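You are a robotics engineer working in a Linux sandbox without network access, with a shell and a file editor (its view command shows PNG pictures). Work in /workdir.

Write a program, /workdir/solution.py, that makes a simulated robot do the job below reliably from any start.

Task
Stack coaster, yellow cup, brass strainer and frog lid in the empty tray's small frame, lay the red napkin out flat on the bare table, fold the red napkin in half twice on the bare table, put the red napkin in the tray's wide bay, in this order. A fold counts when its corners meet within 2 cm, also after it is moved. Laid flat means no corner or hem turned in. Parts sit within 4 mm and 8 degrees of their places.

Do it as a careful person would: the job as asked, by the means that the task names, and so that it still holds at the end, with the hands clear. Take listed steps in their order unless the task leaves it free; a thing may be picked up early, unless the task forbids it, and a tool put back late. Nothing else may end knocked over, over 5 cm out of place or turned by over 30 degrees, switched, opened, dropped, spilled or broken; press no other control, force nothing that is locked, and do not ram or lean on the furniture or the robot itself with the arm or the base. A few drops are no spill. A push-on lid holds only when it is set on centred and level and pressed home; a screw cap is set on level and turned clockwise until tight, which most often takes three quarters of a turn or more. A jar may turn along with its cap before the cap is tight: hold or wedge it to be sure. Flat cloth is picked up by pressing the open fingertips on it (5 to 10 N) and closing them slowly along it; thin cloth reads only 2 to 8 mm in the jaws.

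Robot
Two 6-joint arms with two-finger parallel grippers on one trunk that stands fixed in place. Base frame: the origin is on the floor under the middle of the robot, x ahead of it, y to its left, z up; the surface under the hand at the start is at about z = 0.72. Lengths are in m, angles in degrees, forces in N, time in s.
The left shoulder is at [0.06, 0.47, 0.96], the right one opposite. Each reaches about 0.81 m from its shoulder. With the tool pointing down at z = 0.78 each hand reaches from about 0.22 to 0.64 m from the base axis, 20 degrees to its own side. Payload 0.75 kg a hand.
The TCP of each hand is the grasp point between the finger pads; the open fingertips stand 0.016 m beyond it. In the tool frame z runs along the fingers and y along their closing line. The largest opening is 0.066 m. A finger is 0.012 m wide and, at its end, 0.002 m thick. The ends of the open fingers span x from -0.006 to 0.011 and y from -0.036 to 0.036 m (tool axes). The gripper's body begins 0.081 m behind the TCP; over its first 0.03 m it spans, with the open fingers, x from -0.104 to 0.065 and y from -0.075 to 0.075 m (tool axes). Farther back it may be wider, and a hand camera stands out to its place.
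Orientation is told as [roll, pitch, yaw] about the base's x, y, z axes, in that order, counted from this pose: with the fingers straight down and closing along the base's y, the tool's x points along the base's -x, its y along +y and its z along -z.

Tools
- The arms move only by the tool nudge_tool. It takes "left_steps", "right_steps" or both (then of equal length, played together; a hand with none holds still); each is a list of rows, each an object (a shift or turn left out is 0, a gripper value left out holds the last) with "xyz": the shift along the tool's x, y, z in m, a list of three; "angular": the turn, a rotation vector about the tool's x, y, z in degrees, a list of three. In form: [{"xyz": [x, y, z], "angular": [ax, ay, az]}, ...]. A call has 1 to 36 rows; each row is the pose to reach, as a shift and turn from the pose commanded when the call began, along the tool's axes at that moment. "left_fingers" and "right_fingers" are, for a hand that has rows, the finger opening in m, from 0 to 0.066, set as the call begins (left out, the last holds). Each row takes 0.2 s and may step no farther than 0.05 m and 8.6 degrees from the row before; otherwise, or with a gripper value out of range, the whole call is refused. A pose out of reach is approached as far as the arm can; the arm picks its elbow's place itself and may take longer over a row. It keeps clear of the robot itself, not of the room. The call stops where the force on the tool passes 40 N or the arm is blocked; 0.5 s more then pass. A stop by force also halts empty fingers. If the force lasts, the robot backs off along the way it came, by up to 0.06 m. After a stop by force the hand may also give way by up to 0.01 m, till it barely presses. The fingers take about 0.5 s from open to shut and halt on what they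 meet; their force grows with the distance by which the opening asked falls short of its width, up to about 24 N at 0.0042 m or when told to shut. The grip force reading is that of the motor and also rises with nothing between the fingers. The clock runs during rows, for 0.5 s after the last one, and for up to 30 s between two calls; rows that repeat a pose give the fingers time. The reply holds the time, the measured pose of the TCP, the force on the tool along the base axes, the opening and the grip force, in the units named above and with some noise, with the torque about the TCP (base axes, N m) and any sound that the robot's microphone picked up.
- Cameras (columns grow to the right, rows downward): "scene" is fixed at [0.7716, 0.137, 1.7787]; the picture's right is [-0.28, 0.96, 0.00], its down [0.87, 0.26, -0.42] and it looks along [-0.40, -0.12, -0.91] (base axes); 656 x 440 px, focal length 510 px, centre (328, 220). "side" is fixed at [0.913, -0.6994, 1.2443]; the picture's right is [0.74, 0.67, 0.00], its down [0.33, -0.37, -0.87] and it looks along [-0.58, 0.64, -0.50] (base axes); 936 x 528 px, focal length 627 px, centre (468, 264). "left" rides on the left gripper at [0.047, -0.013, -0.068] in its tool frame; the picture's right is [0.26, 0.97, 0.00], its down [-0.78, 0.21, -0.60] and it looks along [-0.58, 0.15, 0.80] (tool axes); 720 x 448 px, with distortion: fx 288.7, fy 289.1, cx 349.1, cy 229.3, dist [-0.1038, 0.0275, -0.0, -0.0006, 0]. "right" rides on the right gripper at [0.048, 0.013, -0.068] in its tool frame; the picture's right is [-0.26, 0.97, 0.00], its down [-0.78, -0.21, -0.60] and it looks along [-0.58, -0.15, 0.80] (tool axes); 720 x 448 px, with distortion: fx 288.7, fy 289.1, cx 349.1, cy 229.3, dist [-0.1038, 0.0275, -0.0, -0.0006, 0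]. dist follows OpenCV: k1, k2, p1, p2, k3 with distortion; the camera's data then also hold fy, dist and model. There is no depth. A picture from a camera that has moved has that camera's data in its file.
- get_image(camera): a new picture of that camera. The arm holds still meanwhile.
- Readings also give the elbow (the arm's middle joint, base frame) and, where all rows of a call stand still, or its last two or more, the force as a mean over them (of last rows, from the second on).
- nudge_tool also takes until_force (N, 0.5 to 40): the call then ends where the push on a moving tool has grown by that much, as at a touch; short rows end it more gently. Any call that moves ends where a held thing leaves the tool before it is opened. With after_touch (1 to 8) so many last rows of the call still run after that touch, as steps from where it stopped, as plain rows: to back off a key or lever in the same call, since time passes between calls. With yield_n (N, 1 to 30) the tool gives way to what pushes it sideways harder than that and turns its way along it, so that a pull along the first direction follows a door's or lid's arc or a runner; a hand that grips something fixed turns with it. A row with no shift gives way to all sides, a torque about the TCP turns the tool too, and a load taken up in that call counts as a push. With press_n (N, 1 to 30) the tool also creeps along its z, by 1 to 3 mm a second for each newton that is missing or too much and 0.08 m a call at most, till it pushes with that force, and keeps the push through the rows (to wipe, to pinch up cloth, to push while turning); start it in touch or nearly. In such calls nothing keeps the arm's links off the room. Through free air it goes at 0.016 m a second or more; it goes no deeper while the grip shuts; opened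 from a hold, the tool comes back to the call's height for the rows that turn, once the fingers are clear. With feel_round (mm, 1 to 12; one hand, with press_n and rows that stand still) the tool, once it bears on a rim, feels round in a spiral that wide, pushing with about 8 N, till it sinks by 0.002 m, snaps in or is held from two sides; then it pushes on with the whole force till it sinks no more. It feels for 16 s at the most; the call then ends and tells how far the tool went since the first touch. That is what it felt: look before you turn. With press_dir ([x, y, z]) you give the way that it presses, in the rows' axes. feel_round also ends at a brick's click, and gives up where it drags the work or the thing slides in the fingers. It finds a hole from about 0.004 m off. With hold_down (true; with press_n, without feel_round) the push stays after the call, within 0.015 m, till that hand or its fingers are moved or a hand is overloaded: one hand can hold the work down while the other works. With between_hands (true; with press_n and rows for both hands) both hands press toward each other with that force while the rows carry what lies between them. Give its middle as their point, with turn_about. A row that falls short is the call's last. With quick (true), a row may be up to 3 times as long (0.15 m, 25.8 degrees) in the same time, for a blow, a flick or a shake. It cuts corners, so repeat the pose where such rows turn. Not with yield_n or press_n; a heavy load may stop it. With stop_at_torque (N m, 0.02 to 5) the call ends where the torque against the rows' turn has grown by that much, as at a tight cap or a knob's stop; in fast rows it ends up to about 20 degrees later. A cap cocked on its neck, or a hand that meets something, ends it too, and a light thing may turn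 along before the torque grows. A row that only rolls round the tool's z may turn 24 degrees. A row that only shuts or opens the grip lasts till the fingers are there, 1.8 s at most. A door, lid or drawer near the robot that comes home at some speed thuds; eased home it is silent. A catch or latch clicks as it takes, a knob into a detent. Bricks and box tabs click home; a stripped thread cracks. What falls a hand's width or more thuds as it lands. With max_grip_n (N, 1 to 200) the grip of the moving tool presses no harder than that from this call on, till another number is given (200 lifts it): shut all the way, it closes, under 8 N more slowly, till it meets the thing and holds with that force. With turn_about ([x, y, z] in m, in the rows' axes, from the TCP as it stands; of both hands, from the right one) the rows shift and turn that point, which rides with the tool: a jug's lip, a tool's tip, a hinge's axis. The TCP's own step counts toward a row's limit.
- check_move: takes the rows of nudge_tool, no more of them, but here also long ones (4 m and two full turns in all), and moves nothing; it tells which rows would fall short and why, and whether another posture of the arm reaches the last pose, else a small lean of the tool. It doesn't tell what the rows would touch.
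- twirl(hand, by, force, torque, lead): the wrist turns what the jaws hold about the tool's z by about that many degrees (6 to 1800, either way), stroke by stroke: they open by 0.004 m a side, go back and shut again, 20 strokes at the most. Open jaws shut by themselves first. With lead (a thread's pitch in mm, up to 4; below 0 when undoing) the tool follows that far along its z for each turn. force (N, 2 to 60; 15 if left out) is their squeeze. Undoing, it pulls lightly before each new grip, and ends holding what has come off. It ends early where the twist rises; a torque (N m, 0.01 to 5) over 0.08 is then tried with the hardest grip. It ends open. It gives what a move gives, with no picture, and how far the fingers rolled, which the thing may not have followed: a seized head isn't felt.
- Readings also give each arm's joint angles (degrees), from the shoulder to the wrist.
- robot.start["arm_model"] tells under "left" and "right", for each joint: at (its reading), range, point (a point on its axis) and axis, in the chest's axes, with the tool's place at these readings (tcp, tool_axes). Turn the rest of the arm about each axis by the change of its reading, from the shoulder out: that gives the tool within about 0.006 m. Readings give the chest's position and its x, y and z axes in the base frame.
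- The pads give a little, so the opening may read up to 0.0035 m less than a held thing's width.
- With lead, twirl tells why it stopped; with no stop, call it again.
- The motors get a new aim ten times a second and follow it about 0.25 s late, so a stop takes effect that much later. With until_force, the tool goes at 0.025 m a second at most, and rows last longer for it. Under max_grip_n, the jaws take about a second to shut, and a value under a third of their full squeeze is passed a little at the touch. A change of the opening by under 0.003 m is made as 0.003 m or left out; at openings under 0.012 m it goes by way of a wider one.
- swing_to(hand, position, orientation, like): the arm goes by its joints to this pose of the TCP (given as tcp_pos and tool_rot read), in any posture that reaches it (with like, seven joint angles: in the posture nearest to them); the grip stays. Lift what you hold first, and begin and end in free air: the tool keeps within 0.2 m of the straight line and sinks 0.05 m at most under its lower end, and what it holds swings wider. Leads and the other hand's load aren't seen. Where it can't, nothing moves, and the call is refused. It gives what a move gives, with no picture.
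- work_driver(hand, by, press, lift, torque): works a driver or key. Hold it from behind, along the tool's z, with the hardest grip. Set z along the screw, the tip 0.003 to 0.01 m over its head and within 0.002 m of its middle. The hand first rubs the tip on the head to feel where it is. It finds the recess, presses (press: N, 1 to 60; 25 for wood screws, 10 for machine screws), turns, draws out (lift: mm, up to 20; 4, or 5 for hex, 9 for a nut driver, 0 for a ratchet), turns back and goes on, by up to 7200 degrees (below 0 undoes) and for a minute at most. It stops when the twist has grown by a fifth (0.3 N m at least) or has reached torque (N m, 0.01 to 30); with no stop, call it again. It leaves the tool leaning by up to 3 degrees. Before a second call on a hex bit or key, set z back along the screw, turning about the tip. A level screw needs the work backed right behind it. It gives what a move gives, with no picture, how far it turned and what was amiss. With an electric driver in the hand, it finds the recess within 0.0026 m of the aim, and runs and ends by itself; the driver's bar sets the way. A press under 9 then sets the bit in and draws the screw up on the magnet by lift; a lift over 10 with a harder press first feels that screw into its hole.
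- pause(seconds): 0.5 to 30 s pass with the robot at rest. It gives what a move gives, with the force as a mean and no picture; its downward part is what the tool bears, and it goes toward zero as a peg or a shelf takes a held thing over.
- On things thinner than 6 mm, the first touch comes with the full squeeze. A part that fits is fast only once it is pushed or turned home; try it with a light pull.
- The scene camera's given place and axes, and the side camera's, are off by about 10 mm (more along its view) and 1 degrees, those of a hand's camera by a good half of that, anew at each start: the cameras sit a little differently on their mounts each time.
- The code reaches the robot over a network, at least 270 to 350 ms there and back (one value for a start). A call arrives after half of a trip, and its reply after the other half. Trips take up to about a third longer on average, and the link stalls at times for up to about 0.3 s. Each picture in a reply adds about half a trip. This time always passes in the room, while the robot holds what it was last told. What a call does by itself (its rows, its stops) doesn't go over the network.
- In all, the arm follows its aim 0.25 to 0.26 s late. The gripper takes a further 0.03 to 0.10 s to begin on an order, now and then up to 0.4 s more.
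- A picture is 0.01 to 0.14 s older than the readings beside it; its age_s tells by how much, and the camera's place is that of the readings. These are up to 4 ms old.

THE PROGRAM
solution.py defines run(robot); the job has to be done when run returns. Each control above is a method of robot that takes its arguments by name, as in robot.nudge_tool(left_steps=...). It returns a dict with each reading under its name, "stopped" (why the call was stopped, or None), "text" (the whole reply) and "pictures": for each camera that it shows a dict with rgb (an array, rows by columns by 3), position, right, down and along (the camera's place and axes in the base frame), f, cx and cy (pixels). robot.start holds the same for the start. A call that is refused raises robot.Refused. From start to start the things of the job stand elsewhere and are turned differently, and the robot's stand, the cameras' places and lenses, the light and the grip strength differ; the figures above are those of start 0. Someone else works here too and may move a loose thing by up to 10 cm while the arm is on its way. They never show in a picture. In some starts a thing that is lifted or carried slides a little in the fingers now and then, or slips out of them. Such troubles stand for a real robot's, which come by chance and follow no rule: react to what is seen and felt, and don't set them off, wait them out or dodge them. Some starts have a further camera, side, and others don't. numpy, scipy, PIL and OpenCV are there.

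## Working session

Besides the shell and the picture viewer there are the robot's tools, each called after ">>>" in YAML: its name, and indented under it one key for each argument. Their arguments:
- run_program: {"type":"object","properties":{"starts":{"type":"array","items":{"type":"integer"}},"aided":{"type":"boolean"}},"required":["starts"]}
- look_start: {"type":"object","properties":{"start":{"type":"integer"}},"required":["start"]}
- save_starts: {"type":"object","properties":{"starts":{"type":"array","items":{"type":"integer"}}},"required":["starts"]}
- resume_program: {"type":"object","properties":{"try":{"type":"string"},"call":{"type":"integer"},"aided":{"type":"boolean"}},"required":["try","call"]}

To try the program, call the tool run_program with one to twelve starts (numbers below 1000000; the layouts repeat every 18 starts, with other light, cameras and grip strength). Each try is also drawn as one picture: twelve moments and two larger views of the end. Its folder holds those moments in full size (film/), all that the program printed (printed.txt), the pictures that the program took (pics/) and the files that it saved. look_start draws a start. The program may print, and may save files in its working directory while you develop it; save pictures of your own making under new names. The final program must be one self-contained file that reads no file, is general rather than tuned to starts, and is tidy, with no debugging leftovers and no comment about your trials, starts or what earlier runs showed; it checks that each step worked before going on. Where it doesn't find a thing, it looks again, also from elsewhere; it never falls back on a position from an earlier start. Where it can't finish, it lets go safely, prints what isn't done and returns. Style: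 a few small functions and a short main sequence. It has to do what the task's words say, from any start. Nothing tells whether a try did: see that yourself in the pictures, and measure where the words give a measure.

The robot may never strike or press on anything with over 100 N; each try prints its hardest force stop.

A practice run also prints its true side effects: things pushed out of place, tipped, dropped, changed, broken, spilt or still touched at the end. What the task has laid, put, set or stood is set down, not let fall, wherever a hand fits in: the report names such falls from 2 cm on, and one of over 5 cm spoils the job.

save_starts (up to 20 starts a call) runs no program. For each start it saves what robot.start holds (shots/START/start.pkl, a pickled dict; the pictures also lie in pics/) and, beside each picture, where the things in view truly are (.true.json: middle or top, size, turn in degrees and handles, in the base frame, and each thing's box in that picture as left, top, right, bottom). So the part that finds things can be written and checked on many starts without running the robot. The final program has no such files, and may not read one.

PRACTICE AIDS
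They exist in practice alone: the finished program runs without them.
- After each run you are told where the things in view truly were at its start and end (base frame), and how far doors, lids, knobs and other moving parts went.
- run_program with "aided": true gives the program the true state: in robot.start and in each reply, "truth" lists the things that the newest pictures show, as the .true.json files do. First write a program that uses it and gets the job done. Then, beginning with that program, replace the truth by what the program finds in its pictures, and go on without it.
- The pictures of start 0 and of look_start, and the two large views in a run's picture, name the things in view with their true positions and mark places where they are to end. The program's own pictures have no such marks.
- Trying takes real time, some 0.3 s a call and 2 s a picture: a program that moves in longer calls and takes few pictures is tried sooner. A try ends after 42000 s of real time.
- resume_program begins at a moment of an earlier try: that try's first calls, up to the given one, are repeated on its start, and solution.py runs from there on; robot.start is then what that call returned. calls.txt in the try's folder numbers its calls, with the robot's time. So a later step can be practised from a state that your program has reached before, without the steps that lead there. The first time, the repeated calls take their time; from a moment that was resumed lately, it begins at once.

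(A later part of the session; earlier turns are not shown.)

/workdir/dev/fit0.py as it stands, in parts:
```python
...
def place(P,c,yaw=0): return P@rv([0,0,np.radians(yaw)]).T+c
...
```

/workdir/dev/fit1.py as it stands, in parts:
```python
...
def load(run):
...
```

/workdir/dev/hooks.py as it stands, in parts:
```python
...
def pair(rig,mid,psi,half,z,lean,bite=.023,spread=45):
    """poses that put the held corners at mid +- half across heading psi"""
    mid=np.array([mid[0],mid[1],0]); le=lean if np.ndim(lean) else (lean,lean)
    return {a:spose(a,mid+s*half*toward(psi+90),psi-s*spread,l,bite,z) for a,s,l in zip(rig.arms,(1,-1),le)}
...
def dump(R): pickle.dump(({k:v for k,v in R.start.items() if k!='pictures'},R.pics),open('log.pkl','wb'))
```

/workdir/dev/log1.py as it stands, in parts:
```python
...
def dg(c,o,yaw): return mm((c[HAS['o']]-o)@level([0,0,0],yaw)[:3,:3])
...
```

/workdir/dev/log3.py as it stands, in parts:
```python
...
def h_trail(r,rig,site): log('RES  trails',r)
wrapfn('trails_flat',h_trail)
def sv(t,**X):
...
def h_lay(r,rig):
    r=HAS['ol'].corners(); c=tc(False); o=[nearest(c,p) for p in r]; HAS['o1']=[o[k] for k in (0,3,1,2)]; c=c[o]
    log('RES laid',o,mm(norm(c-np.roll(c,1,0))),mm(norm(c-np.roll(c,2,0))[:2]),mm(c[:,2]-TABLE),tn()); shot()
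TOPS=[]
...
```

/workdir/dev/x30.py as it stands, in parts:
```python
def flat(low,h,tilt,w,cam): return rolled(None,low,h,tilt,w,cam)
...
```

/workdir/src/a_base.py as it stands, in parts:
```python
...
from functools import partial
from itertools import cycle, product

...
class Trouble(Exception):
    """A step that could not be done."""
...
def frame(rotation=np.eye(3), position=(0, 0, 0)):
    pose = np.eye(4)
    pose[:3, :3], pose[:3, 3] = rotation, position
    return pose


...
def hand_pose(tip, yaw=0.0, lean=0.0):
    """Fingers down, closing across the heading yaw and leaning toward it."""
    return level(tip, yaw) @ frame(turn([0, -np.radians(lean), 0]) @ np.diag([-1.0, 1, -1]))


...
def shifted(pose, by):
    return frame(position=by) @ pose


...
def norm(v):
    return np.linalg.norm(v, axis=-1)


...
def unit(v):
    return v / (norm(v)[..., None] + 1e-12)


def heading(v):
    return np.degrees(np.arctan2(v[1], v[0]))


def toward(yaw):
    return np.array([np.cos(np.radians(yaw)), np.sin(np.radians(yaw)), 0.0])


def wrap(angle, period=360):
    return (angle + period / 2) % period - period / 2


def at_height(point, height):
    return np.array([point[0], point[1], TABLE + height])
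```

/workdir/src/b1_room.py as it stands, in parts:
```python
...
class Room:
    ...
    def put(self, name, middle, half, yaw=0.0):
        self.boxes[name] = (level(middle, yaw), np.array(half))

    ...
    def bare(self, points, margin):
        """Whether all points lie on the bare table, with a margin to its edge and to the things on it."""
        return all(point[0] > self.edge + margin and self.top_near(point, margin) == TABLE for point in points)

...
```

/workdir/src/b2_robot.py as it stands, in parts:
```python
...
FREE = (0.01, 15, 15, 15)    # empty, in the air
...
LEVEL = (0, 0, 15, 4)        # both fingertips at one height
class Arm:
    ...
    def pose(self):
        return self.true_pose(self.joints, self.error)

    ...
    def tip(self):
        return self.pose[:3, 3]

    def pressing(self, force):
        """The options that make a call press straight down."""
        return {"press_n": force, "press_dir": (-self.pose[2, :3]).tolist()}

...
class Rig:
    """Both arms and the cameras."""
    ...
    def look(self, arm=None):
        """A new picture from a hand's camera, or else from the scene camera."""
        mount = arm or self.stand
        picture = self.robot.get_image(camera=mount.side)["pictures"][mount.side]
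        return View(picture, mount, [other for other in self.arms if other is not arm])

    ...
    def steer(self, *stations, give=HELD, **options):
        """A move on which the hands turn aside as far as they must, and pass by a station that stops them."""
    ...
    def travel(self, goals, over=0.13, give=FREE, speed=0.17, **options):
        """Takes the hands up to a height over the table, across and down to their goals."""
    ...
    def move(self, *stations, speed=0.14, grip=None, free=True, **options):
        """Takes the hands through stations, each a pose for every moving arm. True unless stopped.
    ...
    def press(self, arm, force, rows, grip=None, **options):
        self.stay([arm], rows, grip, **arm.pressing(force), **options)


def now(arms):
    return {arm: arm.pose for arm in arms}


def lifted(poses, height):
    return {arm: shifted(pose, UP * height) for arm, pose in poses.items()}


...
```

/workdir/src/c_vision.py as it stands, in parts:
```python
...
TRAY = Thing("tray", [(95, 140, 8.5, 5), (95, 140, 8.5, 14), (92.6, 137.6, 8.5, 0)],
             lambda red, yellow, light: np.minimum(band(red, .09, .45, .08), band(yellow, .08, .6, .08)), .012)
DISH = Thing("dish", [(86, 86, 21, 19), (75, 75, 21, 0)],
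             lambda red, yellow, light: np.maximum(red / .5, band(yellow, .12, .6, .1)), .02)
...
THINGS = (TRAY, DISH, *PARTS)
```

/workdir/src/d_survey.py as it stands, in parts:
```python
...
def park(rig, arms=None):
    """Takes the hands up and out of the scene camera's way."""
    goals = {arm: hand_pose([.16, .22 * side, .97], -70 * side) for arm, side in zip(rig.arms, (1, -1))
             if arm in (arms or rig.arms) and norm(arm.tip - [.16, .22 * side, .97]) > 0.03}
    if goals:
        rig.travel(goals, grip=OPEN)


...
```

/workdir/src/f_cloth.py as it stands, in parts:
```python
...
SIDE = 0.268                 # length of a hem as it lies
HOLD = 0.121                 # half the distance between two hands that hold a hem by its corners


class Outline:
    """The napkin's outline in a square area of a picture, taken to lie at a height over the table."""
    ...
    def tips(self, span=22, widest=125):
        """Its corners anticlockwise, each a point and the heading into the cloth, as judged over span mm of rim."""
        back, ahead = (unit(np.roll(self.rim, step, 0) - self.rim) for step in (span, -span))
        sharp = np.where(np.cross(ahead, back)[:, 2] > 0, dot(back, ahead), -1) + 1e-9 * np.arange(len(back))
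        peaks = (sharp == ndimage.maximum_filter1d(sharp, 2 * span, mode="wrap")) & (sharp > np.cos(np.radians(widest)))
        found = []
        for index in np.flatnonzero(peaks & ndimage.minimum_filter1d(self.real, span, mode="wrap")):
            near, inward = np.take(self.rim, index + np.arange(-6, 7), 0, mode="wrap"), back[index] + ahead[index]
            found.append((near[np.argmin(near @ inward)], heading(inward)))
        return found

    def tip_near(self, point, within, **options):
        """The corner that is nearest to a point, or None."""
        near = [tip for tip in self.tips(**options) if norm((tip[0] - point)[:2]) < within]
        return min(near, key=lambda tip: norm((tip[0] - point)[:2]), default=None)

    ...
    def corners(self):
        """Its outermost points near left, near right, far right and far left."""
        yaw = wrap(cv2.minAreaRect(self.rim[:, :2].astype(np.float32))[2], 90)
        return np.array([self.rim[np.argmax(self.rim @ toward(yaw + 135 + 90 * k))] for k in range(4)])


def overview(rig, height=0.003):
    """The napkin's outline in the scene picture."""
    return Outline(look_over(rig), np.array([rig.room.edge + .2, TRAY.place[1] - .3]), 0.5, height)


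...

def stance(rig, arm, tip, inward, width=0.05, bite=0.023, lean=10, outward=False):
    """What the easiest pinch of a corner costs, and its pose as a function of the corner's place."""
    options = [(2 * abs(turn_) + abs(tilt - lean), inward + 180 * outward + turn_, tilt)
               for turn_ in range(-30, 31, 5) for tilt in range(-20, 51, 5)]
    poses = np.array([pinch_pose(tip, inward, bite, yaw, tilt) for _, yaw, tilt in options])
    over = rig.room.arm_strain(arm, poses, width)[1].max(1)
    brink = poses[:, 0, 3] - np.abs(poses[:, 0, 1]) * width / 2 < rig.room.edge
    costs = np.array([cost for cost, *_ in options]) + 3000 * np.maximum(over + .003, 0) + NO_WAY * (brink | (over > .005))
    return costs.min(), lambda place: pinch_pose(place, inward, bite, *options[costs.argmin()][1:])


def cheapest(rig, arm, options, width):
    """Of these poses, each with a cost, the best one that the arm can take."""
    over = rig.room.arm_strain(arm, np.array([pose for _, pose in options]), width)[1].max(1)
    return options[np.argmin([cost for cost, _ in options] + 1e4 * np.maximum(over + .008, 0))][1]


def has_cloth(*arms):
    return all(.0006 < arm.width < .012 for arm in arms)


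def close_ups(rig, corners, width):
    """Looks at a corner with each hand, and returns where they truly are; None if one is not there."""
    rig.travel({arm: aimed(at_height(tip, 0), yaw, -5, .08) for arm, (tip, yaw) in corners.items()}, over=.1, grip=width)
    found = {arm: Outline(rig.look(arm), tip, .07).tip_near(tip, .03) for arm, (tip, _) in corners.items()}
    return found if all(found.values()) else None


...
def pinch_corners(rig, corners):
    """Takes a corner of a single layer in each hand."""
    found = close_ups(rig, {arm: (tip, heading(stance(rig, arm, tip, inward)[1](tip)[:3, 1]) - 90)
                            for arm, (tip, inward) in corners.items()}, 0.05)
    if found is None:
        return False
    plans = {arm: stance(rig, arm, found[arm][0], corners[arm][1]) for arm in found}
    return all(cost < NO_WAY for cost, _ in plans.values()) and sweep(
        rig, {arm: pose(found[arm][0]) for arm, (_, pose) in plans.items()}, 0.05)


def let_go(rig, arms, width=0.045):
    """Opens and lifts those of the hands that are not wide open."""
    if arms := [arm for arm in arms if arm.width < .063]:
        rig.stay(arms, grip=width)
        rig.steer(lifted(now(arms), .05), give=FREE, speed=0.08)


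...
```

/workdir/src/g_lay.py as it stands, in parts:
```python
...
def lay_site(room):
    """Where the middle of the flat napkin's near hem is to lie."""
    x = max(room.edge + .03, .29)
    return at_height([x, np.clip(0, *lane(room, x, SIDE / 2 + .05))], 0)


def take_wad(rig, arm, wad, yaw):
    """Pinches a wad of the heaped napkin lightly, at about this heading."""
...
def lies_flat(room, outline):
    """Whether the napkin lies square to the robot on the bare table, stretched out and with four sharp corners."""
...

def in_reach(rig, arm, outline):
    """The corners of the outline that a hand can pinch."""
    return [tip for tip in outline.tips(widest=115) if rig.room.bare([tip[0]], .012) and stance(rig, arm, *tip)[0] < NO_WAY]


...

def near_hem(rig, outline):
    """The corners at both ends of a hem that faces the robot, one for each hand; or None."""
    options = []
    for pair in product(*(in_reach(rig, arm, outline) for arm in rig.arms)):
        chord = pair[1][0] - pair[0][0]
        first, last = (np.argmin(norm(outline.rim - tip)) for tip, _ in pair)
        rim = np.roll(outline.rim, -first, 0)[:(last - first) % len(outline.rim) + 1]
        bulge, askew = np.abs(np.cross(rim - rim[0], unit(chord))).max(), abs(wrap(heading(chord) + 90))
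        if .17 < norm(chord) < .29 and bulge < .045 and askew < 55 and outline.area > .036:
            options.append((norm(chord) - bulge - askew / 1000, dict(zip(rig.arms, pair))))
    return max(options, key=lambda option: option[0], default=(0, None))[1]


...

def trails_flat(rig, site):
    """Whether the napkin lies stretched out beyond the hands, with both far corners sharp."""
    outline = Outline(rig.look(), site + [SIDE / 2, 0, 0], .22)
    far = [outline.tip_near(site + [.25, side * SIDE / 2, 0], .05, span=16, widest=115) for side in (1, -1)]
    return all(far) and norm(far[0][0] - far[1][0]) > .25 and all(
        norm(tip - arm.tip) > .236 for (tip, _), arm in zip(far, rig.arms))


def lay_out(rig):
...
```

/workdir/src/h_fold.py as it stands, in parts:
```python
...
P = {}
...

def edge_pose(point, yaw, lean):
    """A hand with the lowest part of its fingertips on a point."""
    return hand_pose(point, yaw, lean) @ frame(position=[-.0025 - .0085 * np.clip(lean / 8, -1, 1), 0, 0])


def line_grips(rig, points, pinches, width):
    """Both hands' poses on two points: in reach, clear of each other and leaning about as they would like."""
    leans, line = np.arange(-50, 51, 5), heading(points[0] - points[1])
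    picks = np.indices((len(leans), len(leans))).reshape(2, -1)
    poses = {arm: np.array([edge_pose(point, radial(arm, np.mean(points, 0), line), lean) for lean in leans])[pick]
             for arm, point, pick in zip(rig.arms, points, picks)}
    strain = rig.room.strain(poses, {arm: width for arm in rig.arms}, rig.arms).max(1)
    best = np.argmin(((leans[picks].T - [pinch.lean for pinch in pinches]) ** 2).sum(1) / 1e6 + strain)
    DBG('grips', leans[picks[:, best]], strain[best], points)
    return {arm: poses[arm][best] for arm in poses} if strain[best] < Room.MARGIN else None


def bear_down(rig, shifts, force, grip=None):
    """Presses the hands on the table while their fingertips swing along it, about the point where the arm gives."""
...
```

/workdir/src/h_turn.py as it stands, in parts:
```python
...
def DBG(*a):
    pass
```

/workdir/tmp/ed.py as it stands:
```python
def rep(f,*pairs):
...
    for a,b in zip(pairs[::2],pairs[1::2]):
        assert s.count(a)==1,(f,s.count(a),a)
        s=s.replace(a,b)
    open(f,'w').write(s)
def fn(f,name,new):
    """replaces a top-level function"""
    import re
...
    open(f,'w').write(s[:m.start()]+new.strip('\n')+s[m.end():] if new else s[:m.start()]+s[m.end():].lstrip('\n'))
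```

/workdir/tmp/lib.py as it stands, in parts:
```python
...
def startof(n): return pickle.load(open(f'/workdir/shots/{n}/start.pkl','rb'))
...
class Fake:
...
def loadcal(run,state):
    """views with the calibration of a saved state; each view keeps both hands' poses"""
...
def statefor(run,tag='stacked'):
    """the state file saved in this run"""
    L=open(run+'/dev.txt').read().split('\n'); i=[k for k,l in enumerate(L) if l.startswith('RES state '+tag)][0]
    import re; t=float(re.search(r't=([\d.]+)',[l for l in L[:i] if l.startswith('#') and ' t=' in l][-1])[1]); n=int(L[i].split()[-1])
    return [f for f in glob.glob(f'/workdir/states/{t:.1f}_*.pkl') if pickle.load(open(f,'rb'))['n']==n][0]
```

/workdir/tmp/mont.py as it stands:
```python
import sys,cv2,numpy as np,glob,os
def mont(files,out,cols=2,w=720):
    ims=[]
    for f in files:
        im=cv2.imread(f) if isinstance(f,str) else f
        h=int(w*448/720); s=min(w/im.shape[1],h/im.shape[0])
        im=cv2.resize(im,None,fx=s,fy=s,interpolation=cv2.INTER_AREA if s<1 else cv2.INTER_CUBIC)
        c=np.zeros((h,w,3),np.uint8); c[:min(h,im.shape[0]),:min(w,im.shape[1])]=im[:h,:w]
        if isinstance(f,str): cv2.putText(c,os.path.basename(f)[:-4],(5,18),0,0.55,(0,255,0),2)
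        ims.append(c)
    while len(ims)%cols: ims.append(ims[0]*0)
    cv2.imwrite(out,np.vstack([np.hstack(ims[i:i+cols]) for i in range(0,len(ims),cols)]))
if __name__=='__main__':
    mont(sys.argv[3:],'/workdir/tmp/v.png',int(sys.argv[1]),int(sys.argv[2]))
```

```bash
cd /workdir && grep -n -B12 -A1 'RES  pinched' runs/206_start86/dev.txt | cut -c1-260; grep -n -B10 -A1 'RES  pinched' runs/207_start82/dev.txt | cut -c1-260 | head -40; cat dev/hooks.py | head -60
```

```text
20-   miss l [-1.4  2.3 -2.6]
21-#236 t=473.1 rt=627 2 {} l:[0.318, -0.0546, 0.766][37.5, -16.7, -102.3] F[-3.0, 8.3, 4.6] w0.045  
22-   miss l [ 0.7 -0.7  1.5]
23-#237 t=475.0 rt=628 4 {} l:[0.3186, -0.0572, 0.757][37.7, -18.1, -102.5] F[0.1, -0.8, 2.4] w0.045  
24-   miss l [ 1.5 -3.5  4.7]
25-#238 t=476.3 rt=629 2 {} l:[0.3249, -0.0541, 0.7526][37.5, -17.5, -102.3] F[-3.0, 10.2, 4.9] w0.045  
26-   miss l [-0.3 -0.2  0.2]
27-#239 t=477.8 rt=630 3 {'press_n': 5, 'press_dir': [0.2876967761504109, -0.5756829754768483, 0.7653885789184359], 'left_fingers': 0.045} l:[0.3248, -0.0546, 0.7524][37.7, -17.3, -102.5] F[-6.5, 16.4, 13.0] w0.0445  ['left_mean force: [-5.48, 13.86, 10.96]', 
28-#240 t=479.8 rt=633 3 {'press_n': 5, 'press_dir': [0.28428487135701863, -0.5788755430847579, 0.7642546810689806], 'left_fingers': 0.027} l:[0.3249, -0.0542, 0.7471][37.4, -17.3, -102.0] F[-6.5, 13.5, 11.7] w0.0262  ['left_mean force: [-4.44, 10.08, 7.24]', 
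29-#241 t=482.4 rt=640 3 {'press_n': 5, 'press_dir': [0.2842397969839674, -0.5749126347887599, 0.7672569323054427], 'left_fingers': 0.016} l:[0.325, -0.0547, 0.7442][37.6, -17.0, -102.5] F[-3.4, 7.5, 5.9] w0.0158  ['left_mean force: [-5.6, 11.89, 10.44]', 'rig
30-#242 t=484.7 rt=647 3 {'press_n': 5, 'press_dir': [0.2792022985384353, -0.5784373836851447, 0.7664569587695966], 'left_fingers': 0.0} l:[0.3263, -0.0567, 0.7411][37.9, -17.3, -102.7] F[-4.0, 7.2, 8.2] w0.0027  ['left_mean force: [-3.36, 6.78, 8.3]', 'right_
31-#243 pic {'camera': 'side'}
32:RES  pinched 0.0027 hd-91 t40>-33 [2, 107, 8] moved [[3, -5, 1], [3, -4, 1]]
33-   ease 0.0 ['hd-91 t40>-33']
22-   miss l [1.  0.5 1.9]
23-#264 t=510.7 rt=687 4 {} l:[0.3481, -0.1847, 0.749][42.5, -32.1, -108.8] F[-2.8, 11.0, 5.8] w0.0445  
24-   miss l [ 0.3  0.4 -0.6]
25-#265 t=511.8 rt=690 1 {} l:[0.356, -0.1846, 0.7531][42.3, -32.6, -108.6] F[-4.0, 10.6, 5.5] w0.0445  
26-   miss l [0.7 0.4 3.7]
27-#266 t=513.4 rt=694 3 {'press_n': 5, 'press_dir': [0.4948407197890265, -0.642921270124867, 0.5846237272465993], 'left_fingers': 0.045} l:[0.357, -0.1854, 0.7474][42.4, -32.8, -108.6] F[-2.3, 10.8, 7.1] w0.0445  ['left_mean force: [-3.08, 10.12, 6.35]', 'rig
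28-#267 t=514.9 rt=699 3 {'press_n': 5, 'press_dir': [0.5001099713780984, -0.6434979269316912, 0.5794829027355454], 'left_fingers': 0.027} l:[0.358, -0.186, 0.7479][42.9, -33.2, -108.7] F[-0.2, -2.1, 2.4] w0.0266  ['left_mean force: [-0.84, 3.61, 4.11]', 'left
29-#268 t=516.4 rt=703 3 {'press_n': 5, 'press_dir': [0.5065629175663108, -0.6460152401395741, 0.5710151662207535], 'left_fingers': 0.016} l:[0.3566, -0.185, 0.7441][43.0, -33.2, -109.1] F[0.9, -4.1, 0.3] w0.0157  ['left_mean force: [0.69, -4.04, 0.84]', 'left
30-#269 t=517.9 rt=708 3 {'press_n': 5, 'press_dir': [0.506809059512789, -0.6459022080559238, 0.5709246139590096], 'left_fingers': 0.0} l:[0.3564, -0.1835, 0.7416][43.0, -33.1, -108.8] F[0.9, -4.6, 0.8] w0.0  ['left_mean force: [0.67, -2.33, 1.34]', 'left hand
31-#270 pic {'camera': 'side'}
32:RES  pinched 0.0 hd-89 t55>-53 [0, 106, 21] moved [[3, -3, 0], [2, -3, 0]]
33-#271 pic {'camera': 'side'}
--
65-   miss l [ 1.8 -0.8  0.7]
66-#286 t=553.1 rt=760 4 {} l:[0.3326, -0.1704, 0.7544][35.2, -30.7, -105.5] F[0.6, -1.8, 2.4] w0.0451  
67-   miss l [-0.4 -2.4  6. ]
68-#287 t=554.4 rt=762 2 {} l:[0.3403, -0.1673, 0.7487][34.3, -30.2, -105.1] F[-3.6, 13.0, 4.6] w0.0451  
69-   miss l [0.2 1.4 0.1]
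70-#288 t=556.0 rt=766 3 {'press_n': 5, 'press_dir': [0.46859054989836474, -0.5705506001794958, 0.674458975165106], 'left_fingers': 0.045} l:[0.3401, -0.1684, 0.7464][34.5, -30.3, -105.2] F[-4.7, 13.7, 9.7] w0.0448  ['left_mean force: [-4.03, 13.65, 7.86]', 'r
71-#289 t=557.7 rt=771 3 {'press_n': 5, 'press_dir': [0.4699881039862821, -0.5722050528977073, 0.6720807686206414], 'left_fingers': 0.027} l:[0.3405, -0.169, 0.7412][35.0, -30.6, -105.4] F[-4.9, 12.9, 9.6] w0.0263  ['left_mean force: [-2.18, 6.81, 6.78]', 'rig
72-#290 t=560.2 rt=779 3 {'press_n': 5, 'press_dir': [0.4743184331273241, -0.5753884603380358, 0.666295837976994], 'left_fingers': 0.016} l:[0.3399, -0.1704, 0.7382][34.9, -30.7, -105.5] F[-4.6, 15.1, 11.2] w0.016  ['left_mean force: [-5.16, 15.28, 10.93]', 'r
73-#291 t=562.8 rt=787 3 {'press_n': 5, 'press_dir': [0.4758178121699032, -0.5740165480826783, 0.6664100930726459], 'left_fingers': 0.0} l:[0.3412, -0.1706, 0.7363][35.3, -31.0, -105.4] F[-3.2, 9.6, 10.0] w0.0017  ['left_mean force: [-2.21, 7.05, 9.42]', 'righ
74-#292 pic {'camera': 'side'}
75:RES  pinched 0.0017 hd-92 t49>-54 [12, 108, 9] moved [[-5, 7, -1], [4, -9, 0]]
76-   ease 0.0 ['hd-92 t49>-54']
--
137-   miss l [ 1.1 -1.3  3.7]
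138-#320 t=615.9 rt=896 4 {} l:[0.3473, -0.1974, 0.771][42.8, -33.5, -107.6] F[-1.5, 4.4, -0.6] w0.0448  
139-   miss l [ 1.5 -6.4 23. ]
140-#321 t=617.7 rt=897 4 {} l:[0.3546, -0.1973, 0.7747][43.3, -33.9, -108.1] F[1.4, -7.5, -6.7] w0.0448  
141-   miss l [ 0.7 -6.7 26.8]
142-#322 t=619.2 rt=898 3 {'press_n': 5, 'press_dir': [0.5133248737327094, -0.6502937093356963, 0.5600139869732882], 'left_fingers': 0.045} l:[0.3551, -0.199, 0.7777][43.7, -34.4, -108.4] F[-0.8, 6.4, 1.8] w0.0448  ['left_mean force: [-0.43, 0.82, -2.05]', 'ri
143-#323 t=620.9 rt=899 3 {'press_n': 5, 'press_dir': [0.5200079603355837, -0.6512894487775545, 0.5526425382637994], 'left_fingers': 0.027} l:[0.3579, -0.2019, 0.78][44.4, -35.2, -108.1] F[-2.9, 12.3, 5.6] w0.0269  ['left_mean force: [-2.79, 11.32, 4.99]', 'ri
144-#324 t=622.5 rt=900 3 {'press_n': 5, 'press_dir': [0.5343949652655666, -0.6544299602880812, 0.5349237779124741], 'left_fingers': 0.016} l:[0.3576, -0.2029, 0.7801][44.9, -35.6, -108.7] F[0.3, 0.5, 2.9] w0.0157  ['left_mean force: [0.69, -2.21, 1.87]', 'lef
145-#325 t=624.0 rt=901 3 {'press_n': 5, 'press_dir': [0.5390770829835173, -0.65592962237849, 0.5283485867194063], 'left_fingers': 0.0} l:[0.3571, -0.201, 0.7752][44.9, -35.6, -108.3] F[0.1, -3.4, 0.8] w0.0  ['left_mean force: [0.57, -1.64, 2.5]', 'left hand o
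146-#326 pic {'camera': 'side'}
147:RES  pinched 0.0 hd-84 t58>-52 [-7, 104, 56] moved [[0, 0, 0], [0, 0, 0]]
148-#327 pic {'camera': 'side'}
# ---- dev hooks
import sys, re, pickle, os, time, builtins, traceback
np.set_printoptions(precision=4,suppress=True,linewidth=200)
T0=time.time(); LOGF=open('dev.txt','w')
def log(*a):
    print(*a,file=LOGF); LOGF.flush()
class Spy:
    def __init__(s,robot):
        s.r=robot; s.start=robot.start; s.Refused=robot.Refused; s.n=0; s.T={}; s.last=robot.start; s.see(robot.start); s.pics=[]
    def see(s,r):
        for t in r.get('truth',[]) or []: s.T[t['name']]=t
    def nudge_tool(s,**k):
        s.n+=1; r=s.r.nudge_tool(**k); s.see(r); s.last=r
        hs=[h for h in ('left','right') if h+'_steps' in k]
        log(f"#{s.n} t={r['t']} rt={time.time()-T0:.0f}",len(k[hs[0]+'_steps']),{a:b for a,b in k.items() if 'steps' not in a},*[f"{h[0]}:{r[h+'_tcp_pos']}{r[h+'_tool_rot']} F{r[h+'_force']} w{r[h+'_grip_width']}" for h in hs],r['stopped'] or '',[l for l in r['text'].split('\n') if not re.match(r't:|(left|right)_(tcp_pos|tool_rot|force|torque|grip_width|grip_force|joint angles|elbow):|chest |stops so|\w+ joints allow',l)] or '')
        return r
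    def get_image(s,**k):
        s.n+=1; r=s.r.get_image(**k); s.see(r); log(f'#{s.n} pic',k)
        s.pics.append((s.n,k['camera'],{a:b for a,b in s.last.items() if a not in('pictures','arm_model')},{a:b for a,b in r['pictures'][k['camera']].items() if a!='rgb'},r.get('truth')))
        return r
    def __getattr__(s,a):
        def f(**k):
            s.n+=1; r=getattr(s.r,a)(**k); log(f'#{s.n}',a,r['text'][:300] if a=='check_move' else ''); return r
        return f
def load_cal(rig,run):
    for arm in rig.arms:
        p=pickle.load(open(f'/workdir/{run}/p2_{arm.side}.pkl','rb'))[0]
        arm.error=np.r_[p[:6],p[18:21],p[6:12]]
        arm.error[4]+=p[16]*0.0
def nap(R,*cams):
    for c in cams or ['scene']: R.get_image(camera=c)
    t=R.T['red napkin']; log('NAP',t['own_corners'],t['lies_open'],t['top_z']); return np.array(t['own_corners'])
JL=[]
_move=Rig.move
def _spy_move(self,*st,**k):
    pre={a:(a.joints.copy(),a.play.copy()) for a in st[0]}; ok=_move(self,*st,**k)
    for a,g in st[-1].items():
        log('   miss',a.side[0],((a.tip-g[:3,3])*1000).round(1))
    return ok
Rig.move=_spy_move
def devrig(robot,run='runs/003_start0',start=0):
    R=Spy(robot)
    if 'arm_model' not in R.start:
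        log('no arm model'); R.start=dict(R.start); R.start['arm_model']=pickle.load(open(f'/workdir/shots/{start}/start.pkl','rb'))['arm_model']
    rig=Rig(R)
    if run: load_cal(rig,run)
    import glob,json
    T={t['name']:t for f in glob.glob(f'/workdir/shots/{start}/pics/*.true.json') for t in json.load(open(f))['things']}
    t=np.array(T['guest tray']['centre']); d=T['bamboo dish']; room=rig.room
    room.put('tray',t,[.095,.14,.008]); room.put('stack',[t[0],t[1]-.0915,.775],[.026,.026,.055])
    room.put('dish',d['centre'],[.086,.086,.011],d['yaw']); room.put('crate',[t[0]+.115+.2,t[1]+.04+.2,.875],[.2,.2,.155])
    return R,rig
def diag(c,i):
    d=unit(unit((c[i-1]-c[i])*[1,1,0])+unit((c[(i+1)%4]-c[i])*[1,1,0])); return d
def sides(c): return (norm((c-np.roll(c,-1,0))[:,:2])*1000).round(), (norm((c-np.roll(c,2,0))[:2,:2])*1000).round()
def hview(R,arm): return View(R.get_image(camera=arm.side)['pictures'][arm.side],arm)
def redpts(v,h=.002):
    t=v.tints-v.mount.wood; m=((t[...,0]-t[...,1]>.3)&(v.rgb[...,0]>50)&(t[...,1]<.05)).astype(np.uint8); m=cv2.morphologyEx(m,cv2.MORPH_OPEN,np.ones((3,3)))
    cs=cv2.findContours(m,cv2.RETR_EXTERNAL,cv2.CHAIN_APPROX_NONE)[0]
    return v.ground(max(cs,key=cv2.contourArea)[:,0],h)
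```

```bash
cd /workdir && cp -r src bak/src_207 && cat tmp/ed.py && sed -n 40,70p tmp/lib.py && cat tmp/dry.py tmp/dry3.py && grep -n "def look_over" -A22 src/d_survey.py && grep -n "def park" -A14 src/*.py | head -30
```

```text
def rep(f,*pairs):
    f='/workdir/'+(f if '/' in f else 'src/'+f+'.py'); s=open(f).read()
    for a,b in zip(pairs[::2],pairs[1::2]):
        assert s.count(a)==1,(f,s.count(a),a)
        s=s.replace(a,b)
    open(f,'w').write(s)
def fn(f,name,new):
    """replaces a top-level function"""
    import re
    f='/workdir/'+(f if '/' in f else 'src/'+f+'.py'); s=open(f).read(); m=re.search(rf'^def {name}\(.*?(?=\n\n\n|\n*\Z)',s,re.S|re.M); assert m,name
    open(f,'w').write(s[:m.start()]+new.strip('\n')+s[m.end():] if new else s[:m.start()]+s[m.end():].lstrip('\n'))
    """views with the calibration of a saved state; each view keeps both hands' poses"""
    S=pickle.load(open(state,'rb')); start,P=pickle.load(open(run+'/log.pkl','rb')); start=dict(start); start['arm_model']=S['model']; rig=Rig(Fake(start)); V=[]
    for a,e,w in zip((*rig.arms,rig.stand),S['err'],S['woods']): a.error,a.wood=e,w
    for th,p in zip(THINGS,S['poses']): th.put(p)
    rig.room.boxes,rig.room.edge=S['boxes'],S['edge']; T={}
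    F=sorted([f for f in glob.glob(run+'/pics/*.png') if '/000_' not in f],key=lambda f:int(f.split('/')[-1].split('_')[0]))[-len(P):]
    for (n,cam,last,pic,tr),f in zip(P,F):
        for a in rig.arms: a.note(last)
        T.update({t['name']:t for t in tr or []})
        m=rig.stand if cam=='scene' else getattr(rig,cam,None)
        if m is None: continue
        v=View({**pic,'rgb':np.array(Image.open(f).convert('RGB'))},m,[a for a in rig.arms if a is not m]); v.n=n; v.f=f; v.T=dict(T); v.hands=[(a.pose,a.width) for a in rig.arms]; V.append(v)
    return rig,V
def statefor(run,tag='stacked'):
    """the state file saved in this run"""
    L=open(run+'/dev.txt').read().split('\n'); i=[k for k,l in enumerate(L) if l.startswith('RES state '+tag)][0]
    import re; t=float(re.search(r't=([\d.]+)',[l for l in L[:i] if l.startswith('#') and ' t=' in l][-1])[1]); n=int(L[i].split()[-1])
    return [f for f in glob.glob(f'/workdir/states/{t:.1f}_*.pkl') if pickle.load(open(f,'rb'))['n']==n][0]
import sys,os; sys.path.insert(0,'tmp')
from lib import *
class Dry(Rig):
    def __init__(s,n):
        Rig.__init__(s,Fake(startof(n))); T=truth(n); s.reset()
        for k,th in NAMES.items():
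            th.put(level([*T[k]['centre'][:2],TABLE],wrap(T[k]['yaw']+90,90 if th is DISH else 180)))
        mark(s.room,TRAY,DISH); s.room.edge=TRAY.place[0]-.128; s.room.put('crate',at_height(TRAY.place+[.344,.231,0],.155),[.203,.203,.158])
    def reset(s): s.j4=s.j6=s.miss=s.worst=0; s.j5=99
    def stat(s):
        r=f"{s.j4:.0f}/{s.j5:.0f}/{s.j6:.0f}"+(f" MISS{s.miss*1000:.0f}" if s.miss>.002 else '')+(f" S{s.worst*1000:.0f}" if s.worst>.003 else ''); s.reset(); return r
    def ease(s,*a,**k):
        e,w=Rig.ease(s,*a,**k)
        if not any(a[1]): return e,w
        s.worst=max(s.worst,w)
        if w>.003 and not k.get('alone') and os.environ.get('V'):
            for i,g in enumerate(e):
                G={**now(s.arms),**g}; P={x:p[None] for x,p in G.items()}; W={x:x.width for x in G}; t=s.room.strain(P,W,G)[0]
                if t.max()>.003:
                    nb=len(Room.RADII); names=['span','near','bend','roll','wedge']+['table']*(nb-6)+[f'{b}{j}' for b in s.room.boxes for j in range(nb)]
                    names=[x.side[0]+':'+n for x in G for n in names]+[f'arms{j}' for j in range(nb)]
                    print('   ',i,len(e),[(names[j],round(t[j]*1000)) for j in np.argsort(-t)[:3]],[(p[:3,3].round(3).tolist(),round(heading(p[:3,1])-90),round(np.degrees(np.arccos(-p[2,2]))),round(heading(p[:3,2]))) for p in G.values()])
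        return e,w
    def move(s,*st,speed=.14,grip=None,**k):
        for g in fill([now(st[0]),*st],.02,4):
            for a,p in g.items():
                a.joints,m=a.solve(p,a.joints); d=np.degrees(a.joints); s.miss=max(s.miss,m); s.j4=max(s.j4,abs(d[3])); s.j5=min(s.j5,d[4]); s.j6=max(s.j6,abs(d[5]))
                if grip is not None: a.width=max(grip,.003)
        return True
    def stay(s,arms,rows=1,grip=None,**k):
        for a in arms:
            if grip is not None: a.width=.053 if k.get('max_grip_n')==22 else max(grip,.003)
    def look(s,arm=None): return None
def still_there(*a): return True
def in_hand(*a): pass
if __name__=='__main__':
  import lib; lib.still_there=still_there; lib.in_hand=in_hand
  for n in map(int,sys.argv[1:] or range(18)):
    r=Dry(n); o=[]
    try:
        park(r); tour(r); o.append('tour '+r.stat()); mark(r.room,*PARTS)
        for p in PARTS:
            del r.room.boxes[p.name]; c,*plan=plan_grip(r,p,p.pose,seat(p))
            if c>=NO_WAY: o.append(p.name[:3]+' NOWAY'); p.put(seat(p))
            else: shift(r,p,seat(p),*plan); o.append(f"{p.name[:3]} {plan[0].side[0]}{plan[1]},{plan[2]:.0f},{plan[3]:.0f} "+r.stat())
            mark(r.room,p)
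        park(r); r.reset()
        class O: middle=DISH.place
        lib.overview=lambda *a:O; draw_out(r,lay_site(r.room)); o.append('draw '+r.stat()+str(r.right.tip[:2].round(2)))
    except Trouble as e: o.append(str(e)+r.stat())
    print(n,' | '.join(o))
import sys,os; sys.path.insert(0,'tmp')
import lib
from dry import *
class FO:
    def __init__(s,*a): pass
    def squared(s,p,w): return at_height(p,0)
def show(P):
    z=P[:3,2]; return f'hd{heading(P[:3,1])-90:.0f} t{np.degrees(np.arccos(min(1,-z[2]))):.0f}>{heading(z):.0f}'
CUR={}; OUT=[]
def dbg(n,*a):
    if n in('pinched','slide','far','carry'): OUT.append((a[0] if n=='carry' else n)[:3]+' '+CUR['r'].stat()+(str([show(x.pose) for x in CUR['r'].arms]) if os.environ.get('S') else ' '+show(a[1].pose) if n=='pinched' or n=='slide' and not OUT[-1].startswith('sli') else ''))
class FV:
    clear=np.ones((9,9)); project=lambda s,p:[1,1]
Dry.look=lambda s,a=None:FV()
lib.Outline=FO; lib.DBG=dbg
def rect(x0,x1,y0,y1): return np.array([[x0,y1,TABLE],[x0,y0,TABLE],[x1,y0,TABLE],[x1,y1,TABLE]])
lib.P.update(eval(os.environ.get('P','{}')))
for n in map(int,sys.argv[1:] or range(18)):
    r=CUR['r']=Dry(n); OUT.clear()
    for p in PARTS: p.put(seat(p)); mark(r.room,p)
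    try:
        park(r); r.reset(); e=min(draw_ends(r.room),key=lambda t:t[0])[1]; c=rect(e[0],e[0]+.138,e[1]-.138,e[1]+.138); OUT.append(str(e[:2]))
        class O: corners=lambda:c
        lib.overview=lambda *a:O
        end=take_end(r,1,.025,.008,0); turn_over(r,end); OUT.append('off '+r.stat()); y=r.right.tip[1]-.008; park(r); OUT.append('\n    y%.3f'%y); r.reset()
        y=min(y,TRAY.place[1]-.285)
        class O:
            corners=lambda:rect(e[0],e[0]+.138,y-.138,y); fills=lambda *a:True
        lib.overview=lambda *a:O; stow(r); OUT.append('off '+r.stat())
    except Trouble as e: OUT.append(str(e)+r.stat())
    print(n,' | '.join(o if os.environ.get('S') else __import__('re').sub(r' \d+/-?\d+/\d+','',o) for o in OUT))
148:def look_over(rig):
149-    """A scene picture with the hands out of the way. Finds the tray and the dish again if they have moved."""
150-    park(rig)
151-    view = rig.look()
152-    for thing in (TRAY, DISH):
153-        pose, score = thing.spot(view, thing.place - .12, thing.place + .12, cell=0.004)
154-        if score > 0.45 and norm(pose[:3, 3] - thing.place) > .015:
155-            thing.put(pose)
156-            thing.fit([view])
157-            mark(rig.room, thing)
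158-    return view
src/d_survey.py:5:def park(rig, arms=None):
src/d_survey.py-6-    """Takes the hands up and out of the scene camera's way."""
src/d_survey.py-7-    goals = {arm: hand_pose([.16, .22 * side, .97], -70 * side) for arm, side in zip(rig.arms, (1, -1))
src/d_survey.py-8-             if arm in (arms or rig.arms) and norm(arm.tip - [.16, .22 * side, .97]) > 0.03}
src/d_survey.py-9-    if goals:
src/d_survey.py-10-        rig.travel(goals, grip=OPEN)
src/d_survey.py-11-
src/d_survey.py-12-
src/d_survey.py-13-def find_crate(view):
src/d_survey.py-14-    """The corner of the tall yellow crate that is nearest to the work, or None."""
src/d_survey.py-15-    red, yellow, light = np.moveaxis(view.tints - view.mount.wood, -1, 0)
src/d_survey.py-16-    labels, _ = ndimage.label(ndimage.binary_opening((yellow - 1.5 * red + light.clip(0) / 2 > .4) & (view.clear > 0)))
src/d_survey.py-17-    sizes = np.bincount(labels[labels > 0], minlength=1)
src/d_survey.py-18-    if sizes.max() < 1200:
src/d_survey.py-19-        return None
```

```bash
cd /workdir/tmp && python3 - <<'E'
from ed import *
rep('f_cloth','''HOLD = 0.121                 # half the distance between two hands that hold a hem by its corners
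''','''HOLD = 0.121                 # half the distance between two hands that hold a hem by its corners

Corner = namedtuple("Corner", "tip inward angle")
''',
'''        """Its corners anticlockwise, each a point and the heading into the cloth, as judged over span mm of rim."""''',
'''        """Its corners anticlockwise, as judged over span mm of the rim."""''',
'''found.append((near[np.argmin(near @ inward)], heading(inward)))''','''found.append(Corner(near[np.argmin(near @ inward)], heading(inward), np.degrees(np.arccos(sharp[index]))))''',
'''        near = [tip for tip in self.tips(**options) if norm((tip[0] - point)[:2]) < within]
        return min(near, key=lambda tip: norm((tip[0] - point)[:2]), default=None)''',
'''        near = [corner for corner in self.tips(**options) if norm((corner.tip - point)[:2]) < within]
        return min(near, key=lambda corner: norm((corner.tip - point)[:2]), default=None)''',
'''def stance(rig, arm, tip, inward, width=0.05, bite=0.023, lean=10, outward=False):''','''def stance(rig, arm, tip, inward, width=0.05, bite=0.023):''',
'''abs(tilt - lean), inward + 180 * outward + turn_, tilt)''','''abs(tilt - 10), inward + turn_, tilt)''',
'''.tip_near(tip, .03) for arm''','''.tip_near(tip, .03, widest=140) for arm''',
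'''for arm, (tip, inward) in corners.items()}, 0.05)''','''for arm, (tip, inward, _) in corners.items()}, 0.05)''',
'''def let_go(rig''','''def edge_pose(point, yaw, lean):
    """A hand with the lowest part of its fingertips on a point."""
    return hand_pose(point, yaw, lean) @ frame(position=[-.0025 - .0085 * np.clip(lean / 8, -1, 1), 0, 0])


def drag(rig, point, by):
    """Presses two fingertips on the cloth and draws it along the table."""
    arm, point = min(rig.arms, key=lambda arm: norm(point + by / 2 - arm.shoulder)), at_height(point, .004)
    touch = {arm: cheapest(rig, arm, [(lean, edge_pose(point, heading(point - arm.shoulder), lean))
                                      for lean in range(0, 46, 5)], .04)}
    rig.travel(lifted(touch, .03), grip=.04)
    rig.move(touch, speed=0.04, free=False)
    rig.press(arm, 3, 3)
    rig.steer({arm: shifted(arm.pose, by + unit(by) * .01)}, give=LEVEL, speed=0.05, **arm.pressing(3))
    rig.steer(lifted(now([arm]), .05), give=FREE)


def let_go(rig''')
fn('h_fold','edge_pose','')
E
cat > p1.py <<'E'
import sys; sys.path.insert(0,'tmp')
from lib import *
import re,os
# cache outlines at 'hem' events
def outlines(run):
    c=f'/workdir/tmp/ol_{os.path.basename(run)}.pkl'
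    if os.path.exists(c): return pickle.load(open(c,'rb'))
    st=statefor(run); rig,V=loadcal(run,st); L=open(run+'/dev.txt').read().split('\n'); out=[]
    for i,l in enumerate(L):
        if re.match(r'RES +overview',l):
            n=int(re.match(r'#(\d+)',[x for x in L[:i] if re.match(r"#\d+ pic.*scene",x)][-1])[1]); v=[v for v in V if v.n==n][0]
            o=Outline(v,np.array([rig.room.edge+.2,TRAY.place[1]-.3]),.5); T=v.T; t=T.get('guest tray'); 
            g=(TRAY.place-np.array(t['centre']))*[1,1,0] if t else 0
            out.append((v.f,o.__dict__,np.array(T['red napkin']['own_corners'])+g))
        if l.startswith('RES laid'): break
    pickle.dump((st,out),open(c,'wb')); return st,out
def rigof(st,n):
    S=pickle.load(open(st,'rb')); start=dict(startof(n%18)); start['arm_model']=S['model']; rig=Rig(Fake(start))
    for th,p in zip(THINGS,S['poses']): th.put(p)
    rig.room.boxes,rig.room.edge=S['boxes'],S['edge']; return rig
def mk(d): o=Outline.__new__(Outline); o.__dict__.update(d); return o
if __name__=='__main__':
  for run in sorted(glob.glob('/workdir/runs/204_*')):
    st,out=outlines(run); rig=rigof(st,int(run.split('start')[1]))
    for k,(f,d,c) in enumerate(out):
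        if k!=2 and not(run.endswith('107') and k in(4,9)): continue
        o=mk(d); print(run[-3:],k,[(int(np.argmin(norm((c-t.tip)[:,:2]))),int(1000*norm((c-t.tip)[:,:2]).min()),int(t.inward),int(t.angle),*[int(min(999,stance(rig,a,t.tip,t.inward)[0])) for a in rig.arms]) for t in o.tips(widest=140)])
E
cd .. && python3 tmp/p1.py | sed 's/, /,/g'
```

```text
101 2 [(2,5,106,94,20,39),(3,26,-152,135,0,999),(3,7,167,92,7,999),(0,57,-55,89,5,999),(1,67,-15,92,0,999)]
102 2 [(1,1,27,94,0,20),(2,5,117,94,999,999),(3,33,-110,118,15,999),(0,24,-58,136,0,999)]
103 2 [(1,2,19,87,0,35),(2,2,117,94,25,75),(2,91,-135,129,15,999),(3,84,144,70,40,999),(3,2,167,94,10,999),(3,56,-119,111,0,999),(0,80,-63,106,20,999)]
105 2 [(2,3,106,94,999,45),(2,93,170,132,53,999),(3,5,-143,73,21,999),(3,64,-134,89,29,999),(0,4,-43,136,5,999),(1,4,5,93,0,30)]
106 2 [(1,0,25,90,55,0),(2,4,111,96,999,0),(3,84,-167,106,77,30),(3,63,161,74,20,999),(3,47,-124,101,3,999)]
107 2 [(2,5,93,89,999,0),(3,71,-168,126,111,70),(3,16,-166,123,13,999),(0,1,-58,72,0,999),(1,3,12,87,0,0)]
107 4 [(2,5,48,73,101,0),(3,31,108,133,999,0),(3,8,157,114,999,25),(0,6,-125,80,35,999),(1,1,-42,74,0,105)]
107 9 [(2,6,50,90,86,0),(3,11,156,123,999,25),(0,4,-124,79,58,999),(1,5,-37,94,0,999)]
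111 2 [(1,5,33,94,0,10),(2,4,96,96,999,20),(3,5,158,92,25,999),(3,74,-158,105,9,999)]
t90 2 [(1,3,17,83,0,0),(2,3,100,96,999,0),(3,4,147,85,35,999),(0,5,-26,83,20,999)]
t91 2 [(1,4,25,89,0,0),(2,4,106,94,999,0),(3,3,-155,91,25,999),(0,59,-69,138,30,999),(0,4,-5,78,35,103)]
t92 2 [(1,5,10,89,0,20),(2,4,106,94,999,63),(3,4,-154,89,92,999),(3,62,-157,126,15,999),(0,73,-102,136,11,999),(0,7,-33,133,5,999)]
t97 2 [(2,2,102,92,999,0),(3,34,-133,117,36,999),(0,70,-147,135,0,999),(0,49,-87,114,20,999),(1,82,-1,120,0,0)]
t99 2 [(2,4,83,96,999,0),(3,68,-167,115,999,16),(3,26,180,126,999,30),(3,25,-159,117,83,48),(0,4,-61,94,88,88),(1,50,-35,119,5,0)]
```

```bash
cd /workdir/tmp && python3 - <<'E'
from ed import *
fn('g_lay','draw_out','''
def draw_out(rig, heap, site):
    """Draws the heap low out of the dish and round a bend, hand after hand, so that two corners trail flat."""
    bend = at_height([site[0] + .075, min(TRAY.place[1] - .225, DISH.place[1] + .39)], .07)
    yaw = (DISH.yaw + 90 + heading(bend - heap)) / 2
    wad = at_height(heap + toward(yaw - 8) * .043, .075)
    way = [*zip(np.linspace(wad, bend - [0, .04, 0], 7), np.linspace(yaw, 88, 7)),
           (bend + [.025, -.015, .005], 70), (bend + [.08, -.02, .05], 50), (bend + [.06, -.07, -.04], 50)]
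    for arm, about in ((rig.right, 0), (rig.left, -180)):
        part = list(takewhile(lambda station: norm((station[0] - arm.shoulder)[:2]) < .7, way))
        if len(part) < 2 or not take_wad(rig, arm, at_height(part[0][0], .008), part[0][1] + about):
            return
        twist, way = heading(arm.pose[:3, 1]) - 90 - part[0][1], way[len(part) - 1:]
        part.append((at_height(part[-1][0], .02), part[-1][1]))
        rig.steer(*[{arm: hand_pose(tip, yaw + twist, 10)} for tip, yaw in part], speed=0.1, free=False)
        let_go(rig, [arm])
        park(rig)
''')
fn('g_lay','in_reach','')
fn('g_lay','tug','''
def fetch(rig, arm, corner):
    """Draws a corner into the reach of the hand that is to pinch it. False if there is no need."""
    def handy(tip, margin, cost):
        return rig.room.bare([tip], margin) and stance(rig, arm, tip, corner.inward)[0] < cost

    if handy(corner.tip, .012, 110):
        return False
    shifts = sorted((toward(way) * by for way in range(0, 360, 30) for by in (.04, .08, .12, .16)),
                    key=lambda shift: norm(corner.tip + shift - arm.shoulder) + 2 * norm(shift))
    for shift in shifts:
        if handy(corner.tip + shift, .03, 70):
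            drag(rig, corner.tip + toward(corner.inward) * .035, shift)
            return True
    raise Trouble("a corner of the napkin is out of reach")
''')
fn('g_lay','near_hem','''
def best_pair(outline):
    """A corner for each hand: best both ends of a straight hem that does not face the robot, as the last one held does."""
    def cost(pair):
        chord = pair[1].tip - pair[0].tip
        first, last = (np.argmin(norm(outline.rim - corner.tip)) for corner in pair)
        rim = np.roll(outline.rim, -first, 0)[:(last - first) % len(outline.rim) + 1]
        bulge, askew = np.abs(np.cross(rim - rim[0], unit(chord))).max(), wrap(heading(chord) + 90)
        return (bulge + max(.19 - norm(chord), 0) + np.interp(askew, [-180, -105, -40, 0, 40, 105, 180], [.3, 0, 0, .04, .005, .005, .3])
                + sum(max(corner.angle - 98, 0) for corner in pair) / 600)

    pairs = [pair for pair in permutations(outline.tips(widest=140), 2) if norm(pair[0].tip - pair[1].tip) > .12]
    if not pairs:
        raise Trouble("cannot see two corners of the napkin")
    return min(pairs, key=cost)
''')
fn('g_lay','spread','''
def spread(rig, site, half):
    """Lifts the napkin by the two held corners, twice half apart, and lays it down from its far hem to the site."""
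    def hem(ahead, height, lean=10):
        return {arm: hand_pose(site + [ahead, half * side, height + arm.floor], -45 * side, lean)
                for arm, side in zip(rig.arms, (1, -1))}

    far = min(.345, .675 - site[0])
    rig.steer(lifted(now(rig.arms), .04), speed=0.08)
    rig.steer(hem(.08, .15), hem(.2, .31, 35), hem(far, .30, 55), give=(0.003, 15, 20, 15), free=False)
    rig.steer(hem(far - .005, .245, 55), hem(.205, .21, 35), hem(.125, .16, 20), hem(.055, .08), hem(.012, .025),
              give=(0.002, 15, 20, 15), speed=0.1, free=False)
    rig.steer(hem(.002, .006), speed=0.06, free=False)
''')
fn('f_cloth','hem','')
fn('g_lay','trails_flat','''
def trails_flat(rig, site):
    """Whether the napkin lies stretched out beyond the hands, with both far corners sharp."""
    outline = Outline(rig.look(), site + [SIDE / 2, 0, 0], .22)
    far = [outline.tip_near(site + [.25, side * SIDE / 2, 0], .05, span=16, widest=115) for side in (1, -1)]
    return all(far) and norm(far[0].tip - far[1].tip) > .25 and all(
        norm(corner.tip - arm.tip) > .236 for corner, arm in zip(far, rig.arms))
''')
fn('g_lay','lay_out','''
def lay_by(rig, pair, site):
    """Lays the napkin out by two corners. False if it did not come to that."""
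    corners = dict(zip(rig.arms, pair))
    DBG('hem', corners)
    if any(fetch(rig, arm, corners[arm]) for arm in rig.arms) or not pinch_corners(rig, corners):
        return False
    sharp = all(corner.angle < 105 for corner in pair)
    spread(rig, site, HOLD if sharp else np.clip(norm(pair[0].tip - pair[1].tip) / 2, .085, HOLD))
    if sharp and has_cloth(*rig.arms) and not trails_flat(rig, site):
        spread(rig, site, HOLD)
    return True


def lay_out(rig):
    """Lays the napkin out flat on the bare table.

    Its wrinkles shorten one diagonal. The layers of the folds line up best if that one starts at the near left.
    """
    lays = 0
    for attempt in range(P.get('lay', 14)):
        outline, site = overview(rig), lay_site(rig.room)
        diagonals = norm(outline.corners()[:2] - outline.corners()[2:])
        if lies_flat(rig.room, outline) and (diagonals[0] < diagonals[1] + .002 or lays > 2):
            return
        with suppress(Trouble):
            if norm((outline.middle - DISH.place)[:2]) < .15:
                draw_out(rig, overview(rig, .02).middle, site)
            else:
                lays += lay_by(rig, best_pair(outline), site)
        let_go(rig, rig.arms)
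    raise Trouble("the napkin does not lie flat")
''')
rep('a_base','from itertools import cycle, product','from itertools import permutations, product, takewhile')
E
cat > p2.py <<'E'
from p1 import *
for run in sorted(sum((glob.glob(f'/workdir/runs/{r}_*') for r in sys.argv[1:]),[])):
    try: st,out=outlines(run)
    except Exception as e: continue
    rig=rigof(st,int(run.split('start')[1])); res=[]; last=None
    for k,(f,d,c) in enumerate(out):
        if k<2 or (last is not None and norm(c-last).max()<.01): continue
        last=c; o=mk(d); dg=norm(o.corners()[:2]-o.corners()[2:])
        try: p=best_pair(o); res.append(('FLAT%+d '%(1000*(dg[0]-dg[1])) if lies_flat(rig.room,o) else '')+'-'.join(f"{np.argmin(norm((c-t.tip)[:,:2]))}"+(f"({1000*norm((c-t.tip)[:,:2]).min():.0f},{t.angle:.0f})" if norm((c-t.tip)[:,:2]).min()>.012 else '') for t in p))
        except Trouble as e: res.append('none')
    print(run[-3:],' '.join(res))
E
cd .. && PYTHONPATH=tmp python3 tmp/p2.py 203 204; grep -n "cycle" src/*.py
```

```text
Traceback (most recent call last):
  File "/workdir/tmp/p2.py", line 1, in <module>
    from p1 import *
  File "/workdir/tmp/p1.py", line 2, in <module>
    from lib import *
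  File "/workdir/tmp/lib.py", line 3, in <module>
    for f in sorted(glob.glob('/workdir/src/*.py')): exec(compile(open(f).read(),f,'exec'))
                                                     ~~~~^^^^^^^^^^^^^^^^^^^^^^^^^^^^^^^^^^
  File "/workdir/src/a_base.py", line 13, in <module>
    import cv2
ModuleNotFoundError: No module named 'cv2'
```

```bash
cd /workdir && python3 tmp/p2.py 203 204
```

```text
t79 1-2 0-1
t80 0-1 0-1 FLAT+12 3-0
t81 1-2 1-2 1-2 3-0
t82 1-2 FLAT-21 0-1(15,80)
t83 1(36,103)-2 3-0 3-0 0(108,121)-1(69,48)
t84 1-2 0(48,134)-1 2-3(21,92) 2(22,99)-3(21,88)
t86 1-2 FLAT-10 0-1
t88 1-2 0-1 FLAT+13 3-0
t89 1-2 1-2 0-1 1-2
101 1(68,92)-2 0(22,106)-1(55,97) 1(61,99)-2 3-0 2-3 2-3 2-3 2-3 2-3 2-3 2-3 0-1(60,105) 0-1(65,94)
102 1-2
103 1-2 1-2 1-2 1-2 1-2 FLAT+21 3-0
105 1-2 1-2(13,67) FLAT+21 3-0
106 1-2 1-2 FLAT+6 3-0
107 0-1 0-1 0-1 0-1 0-1 0-1 0-1 0-1 0-1 0-1 0-1 0-1 0-1
111 1-2 1-2 FLAT+17 3-0
t90 1-2 0-1 FLAT+6 3-0
t91 1-2 0-1 FLAT+16 3-0
t92 1-2 0-1 FLAT+10 3-0
t97 1(83,120)-2 0-1(79,126) 0-1(81,133)
t99 0-2 0-1(48,107) 3-0(13,51) 3-0 3-0 3-0 3-0 3-0(19,105) 3-0 3-0 3-0
```

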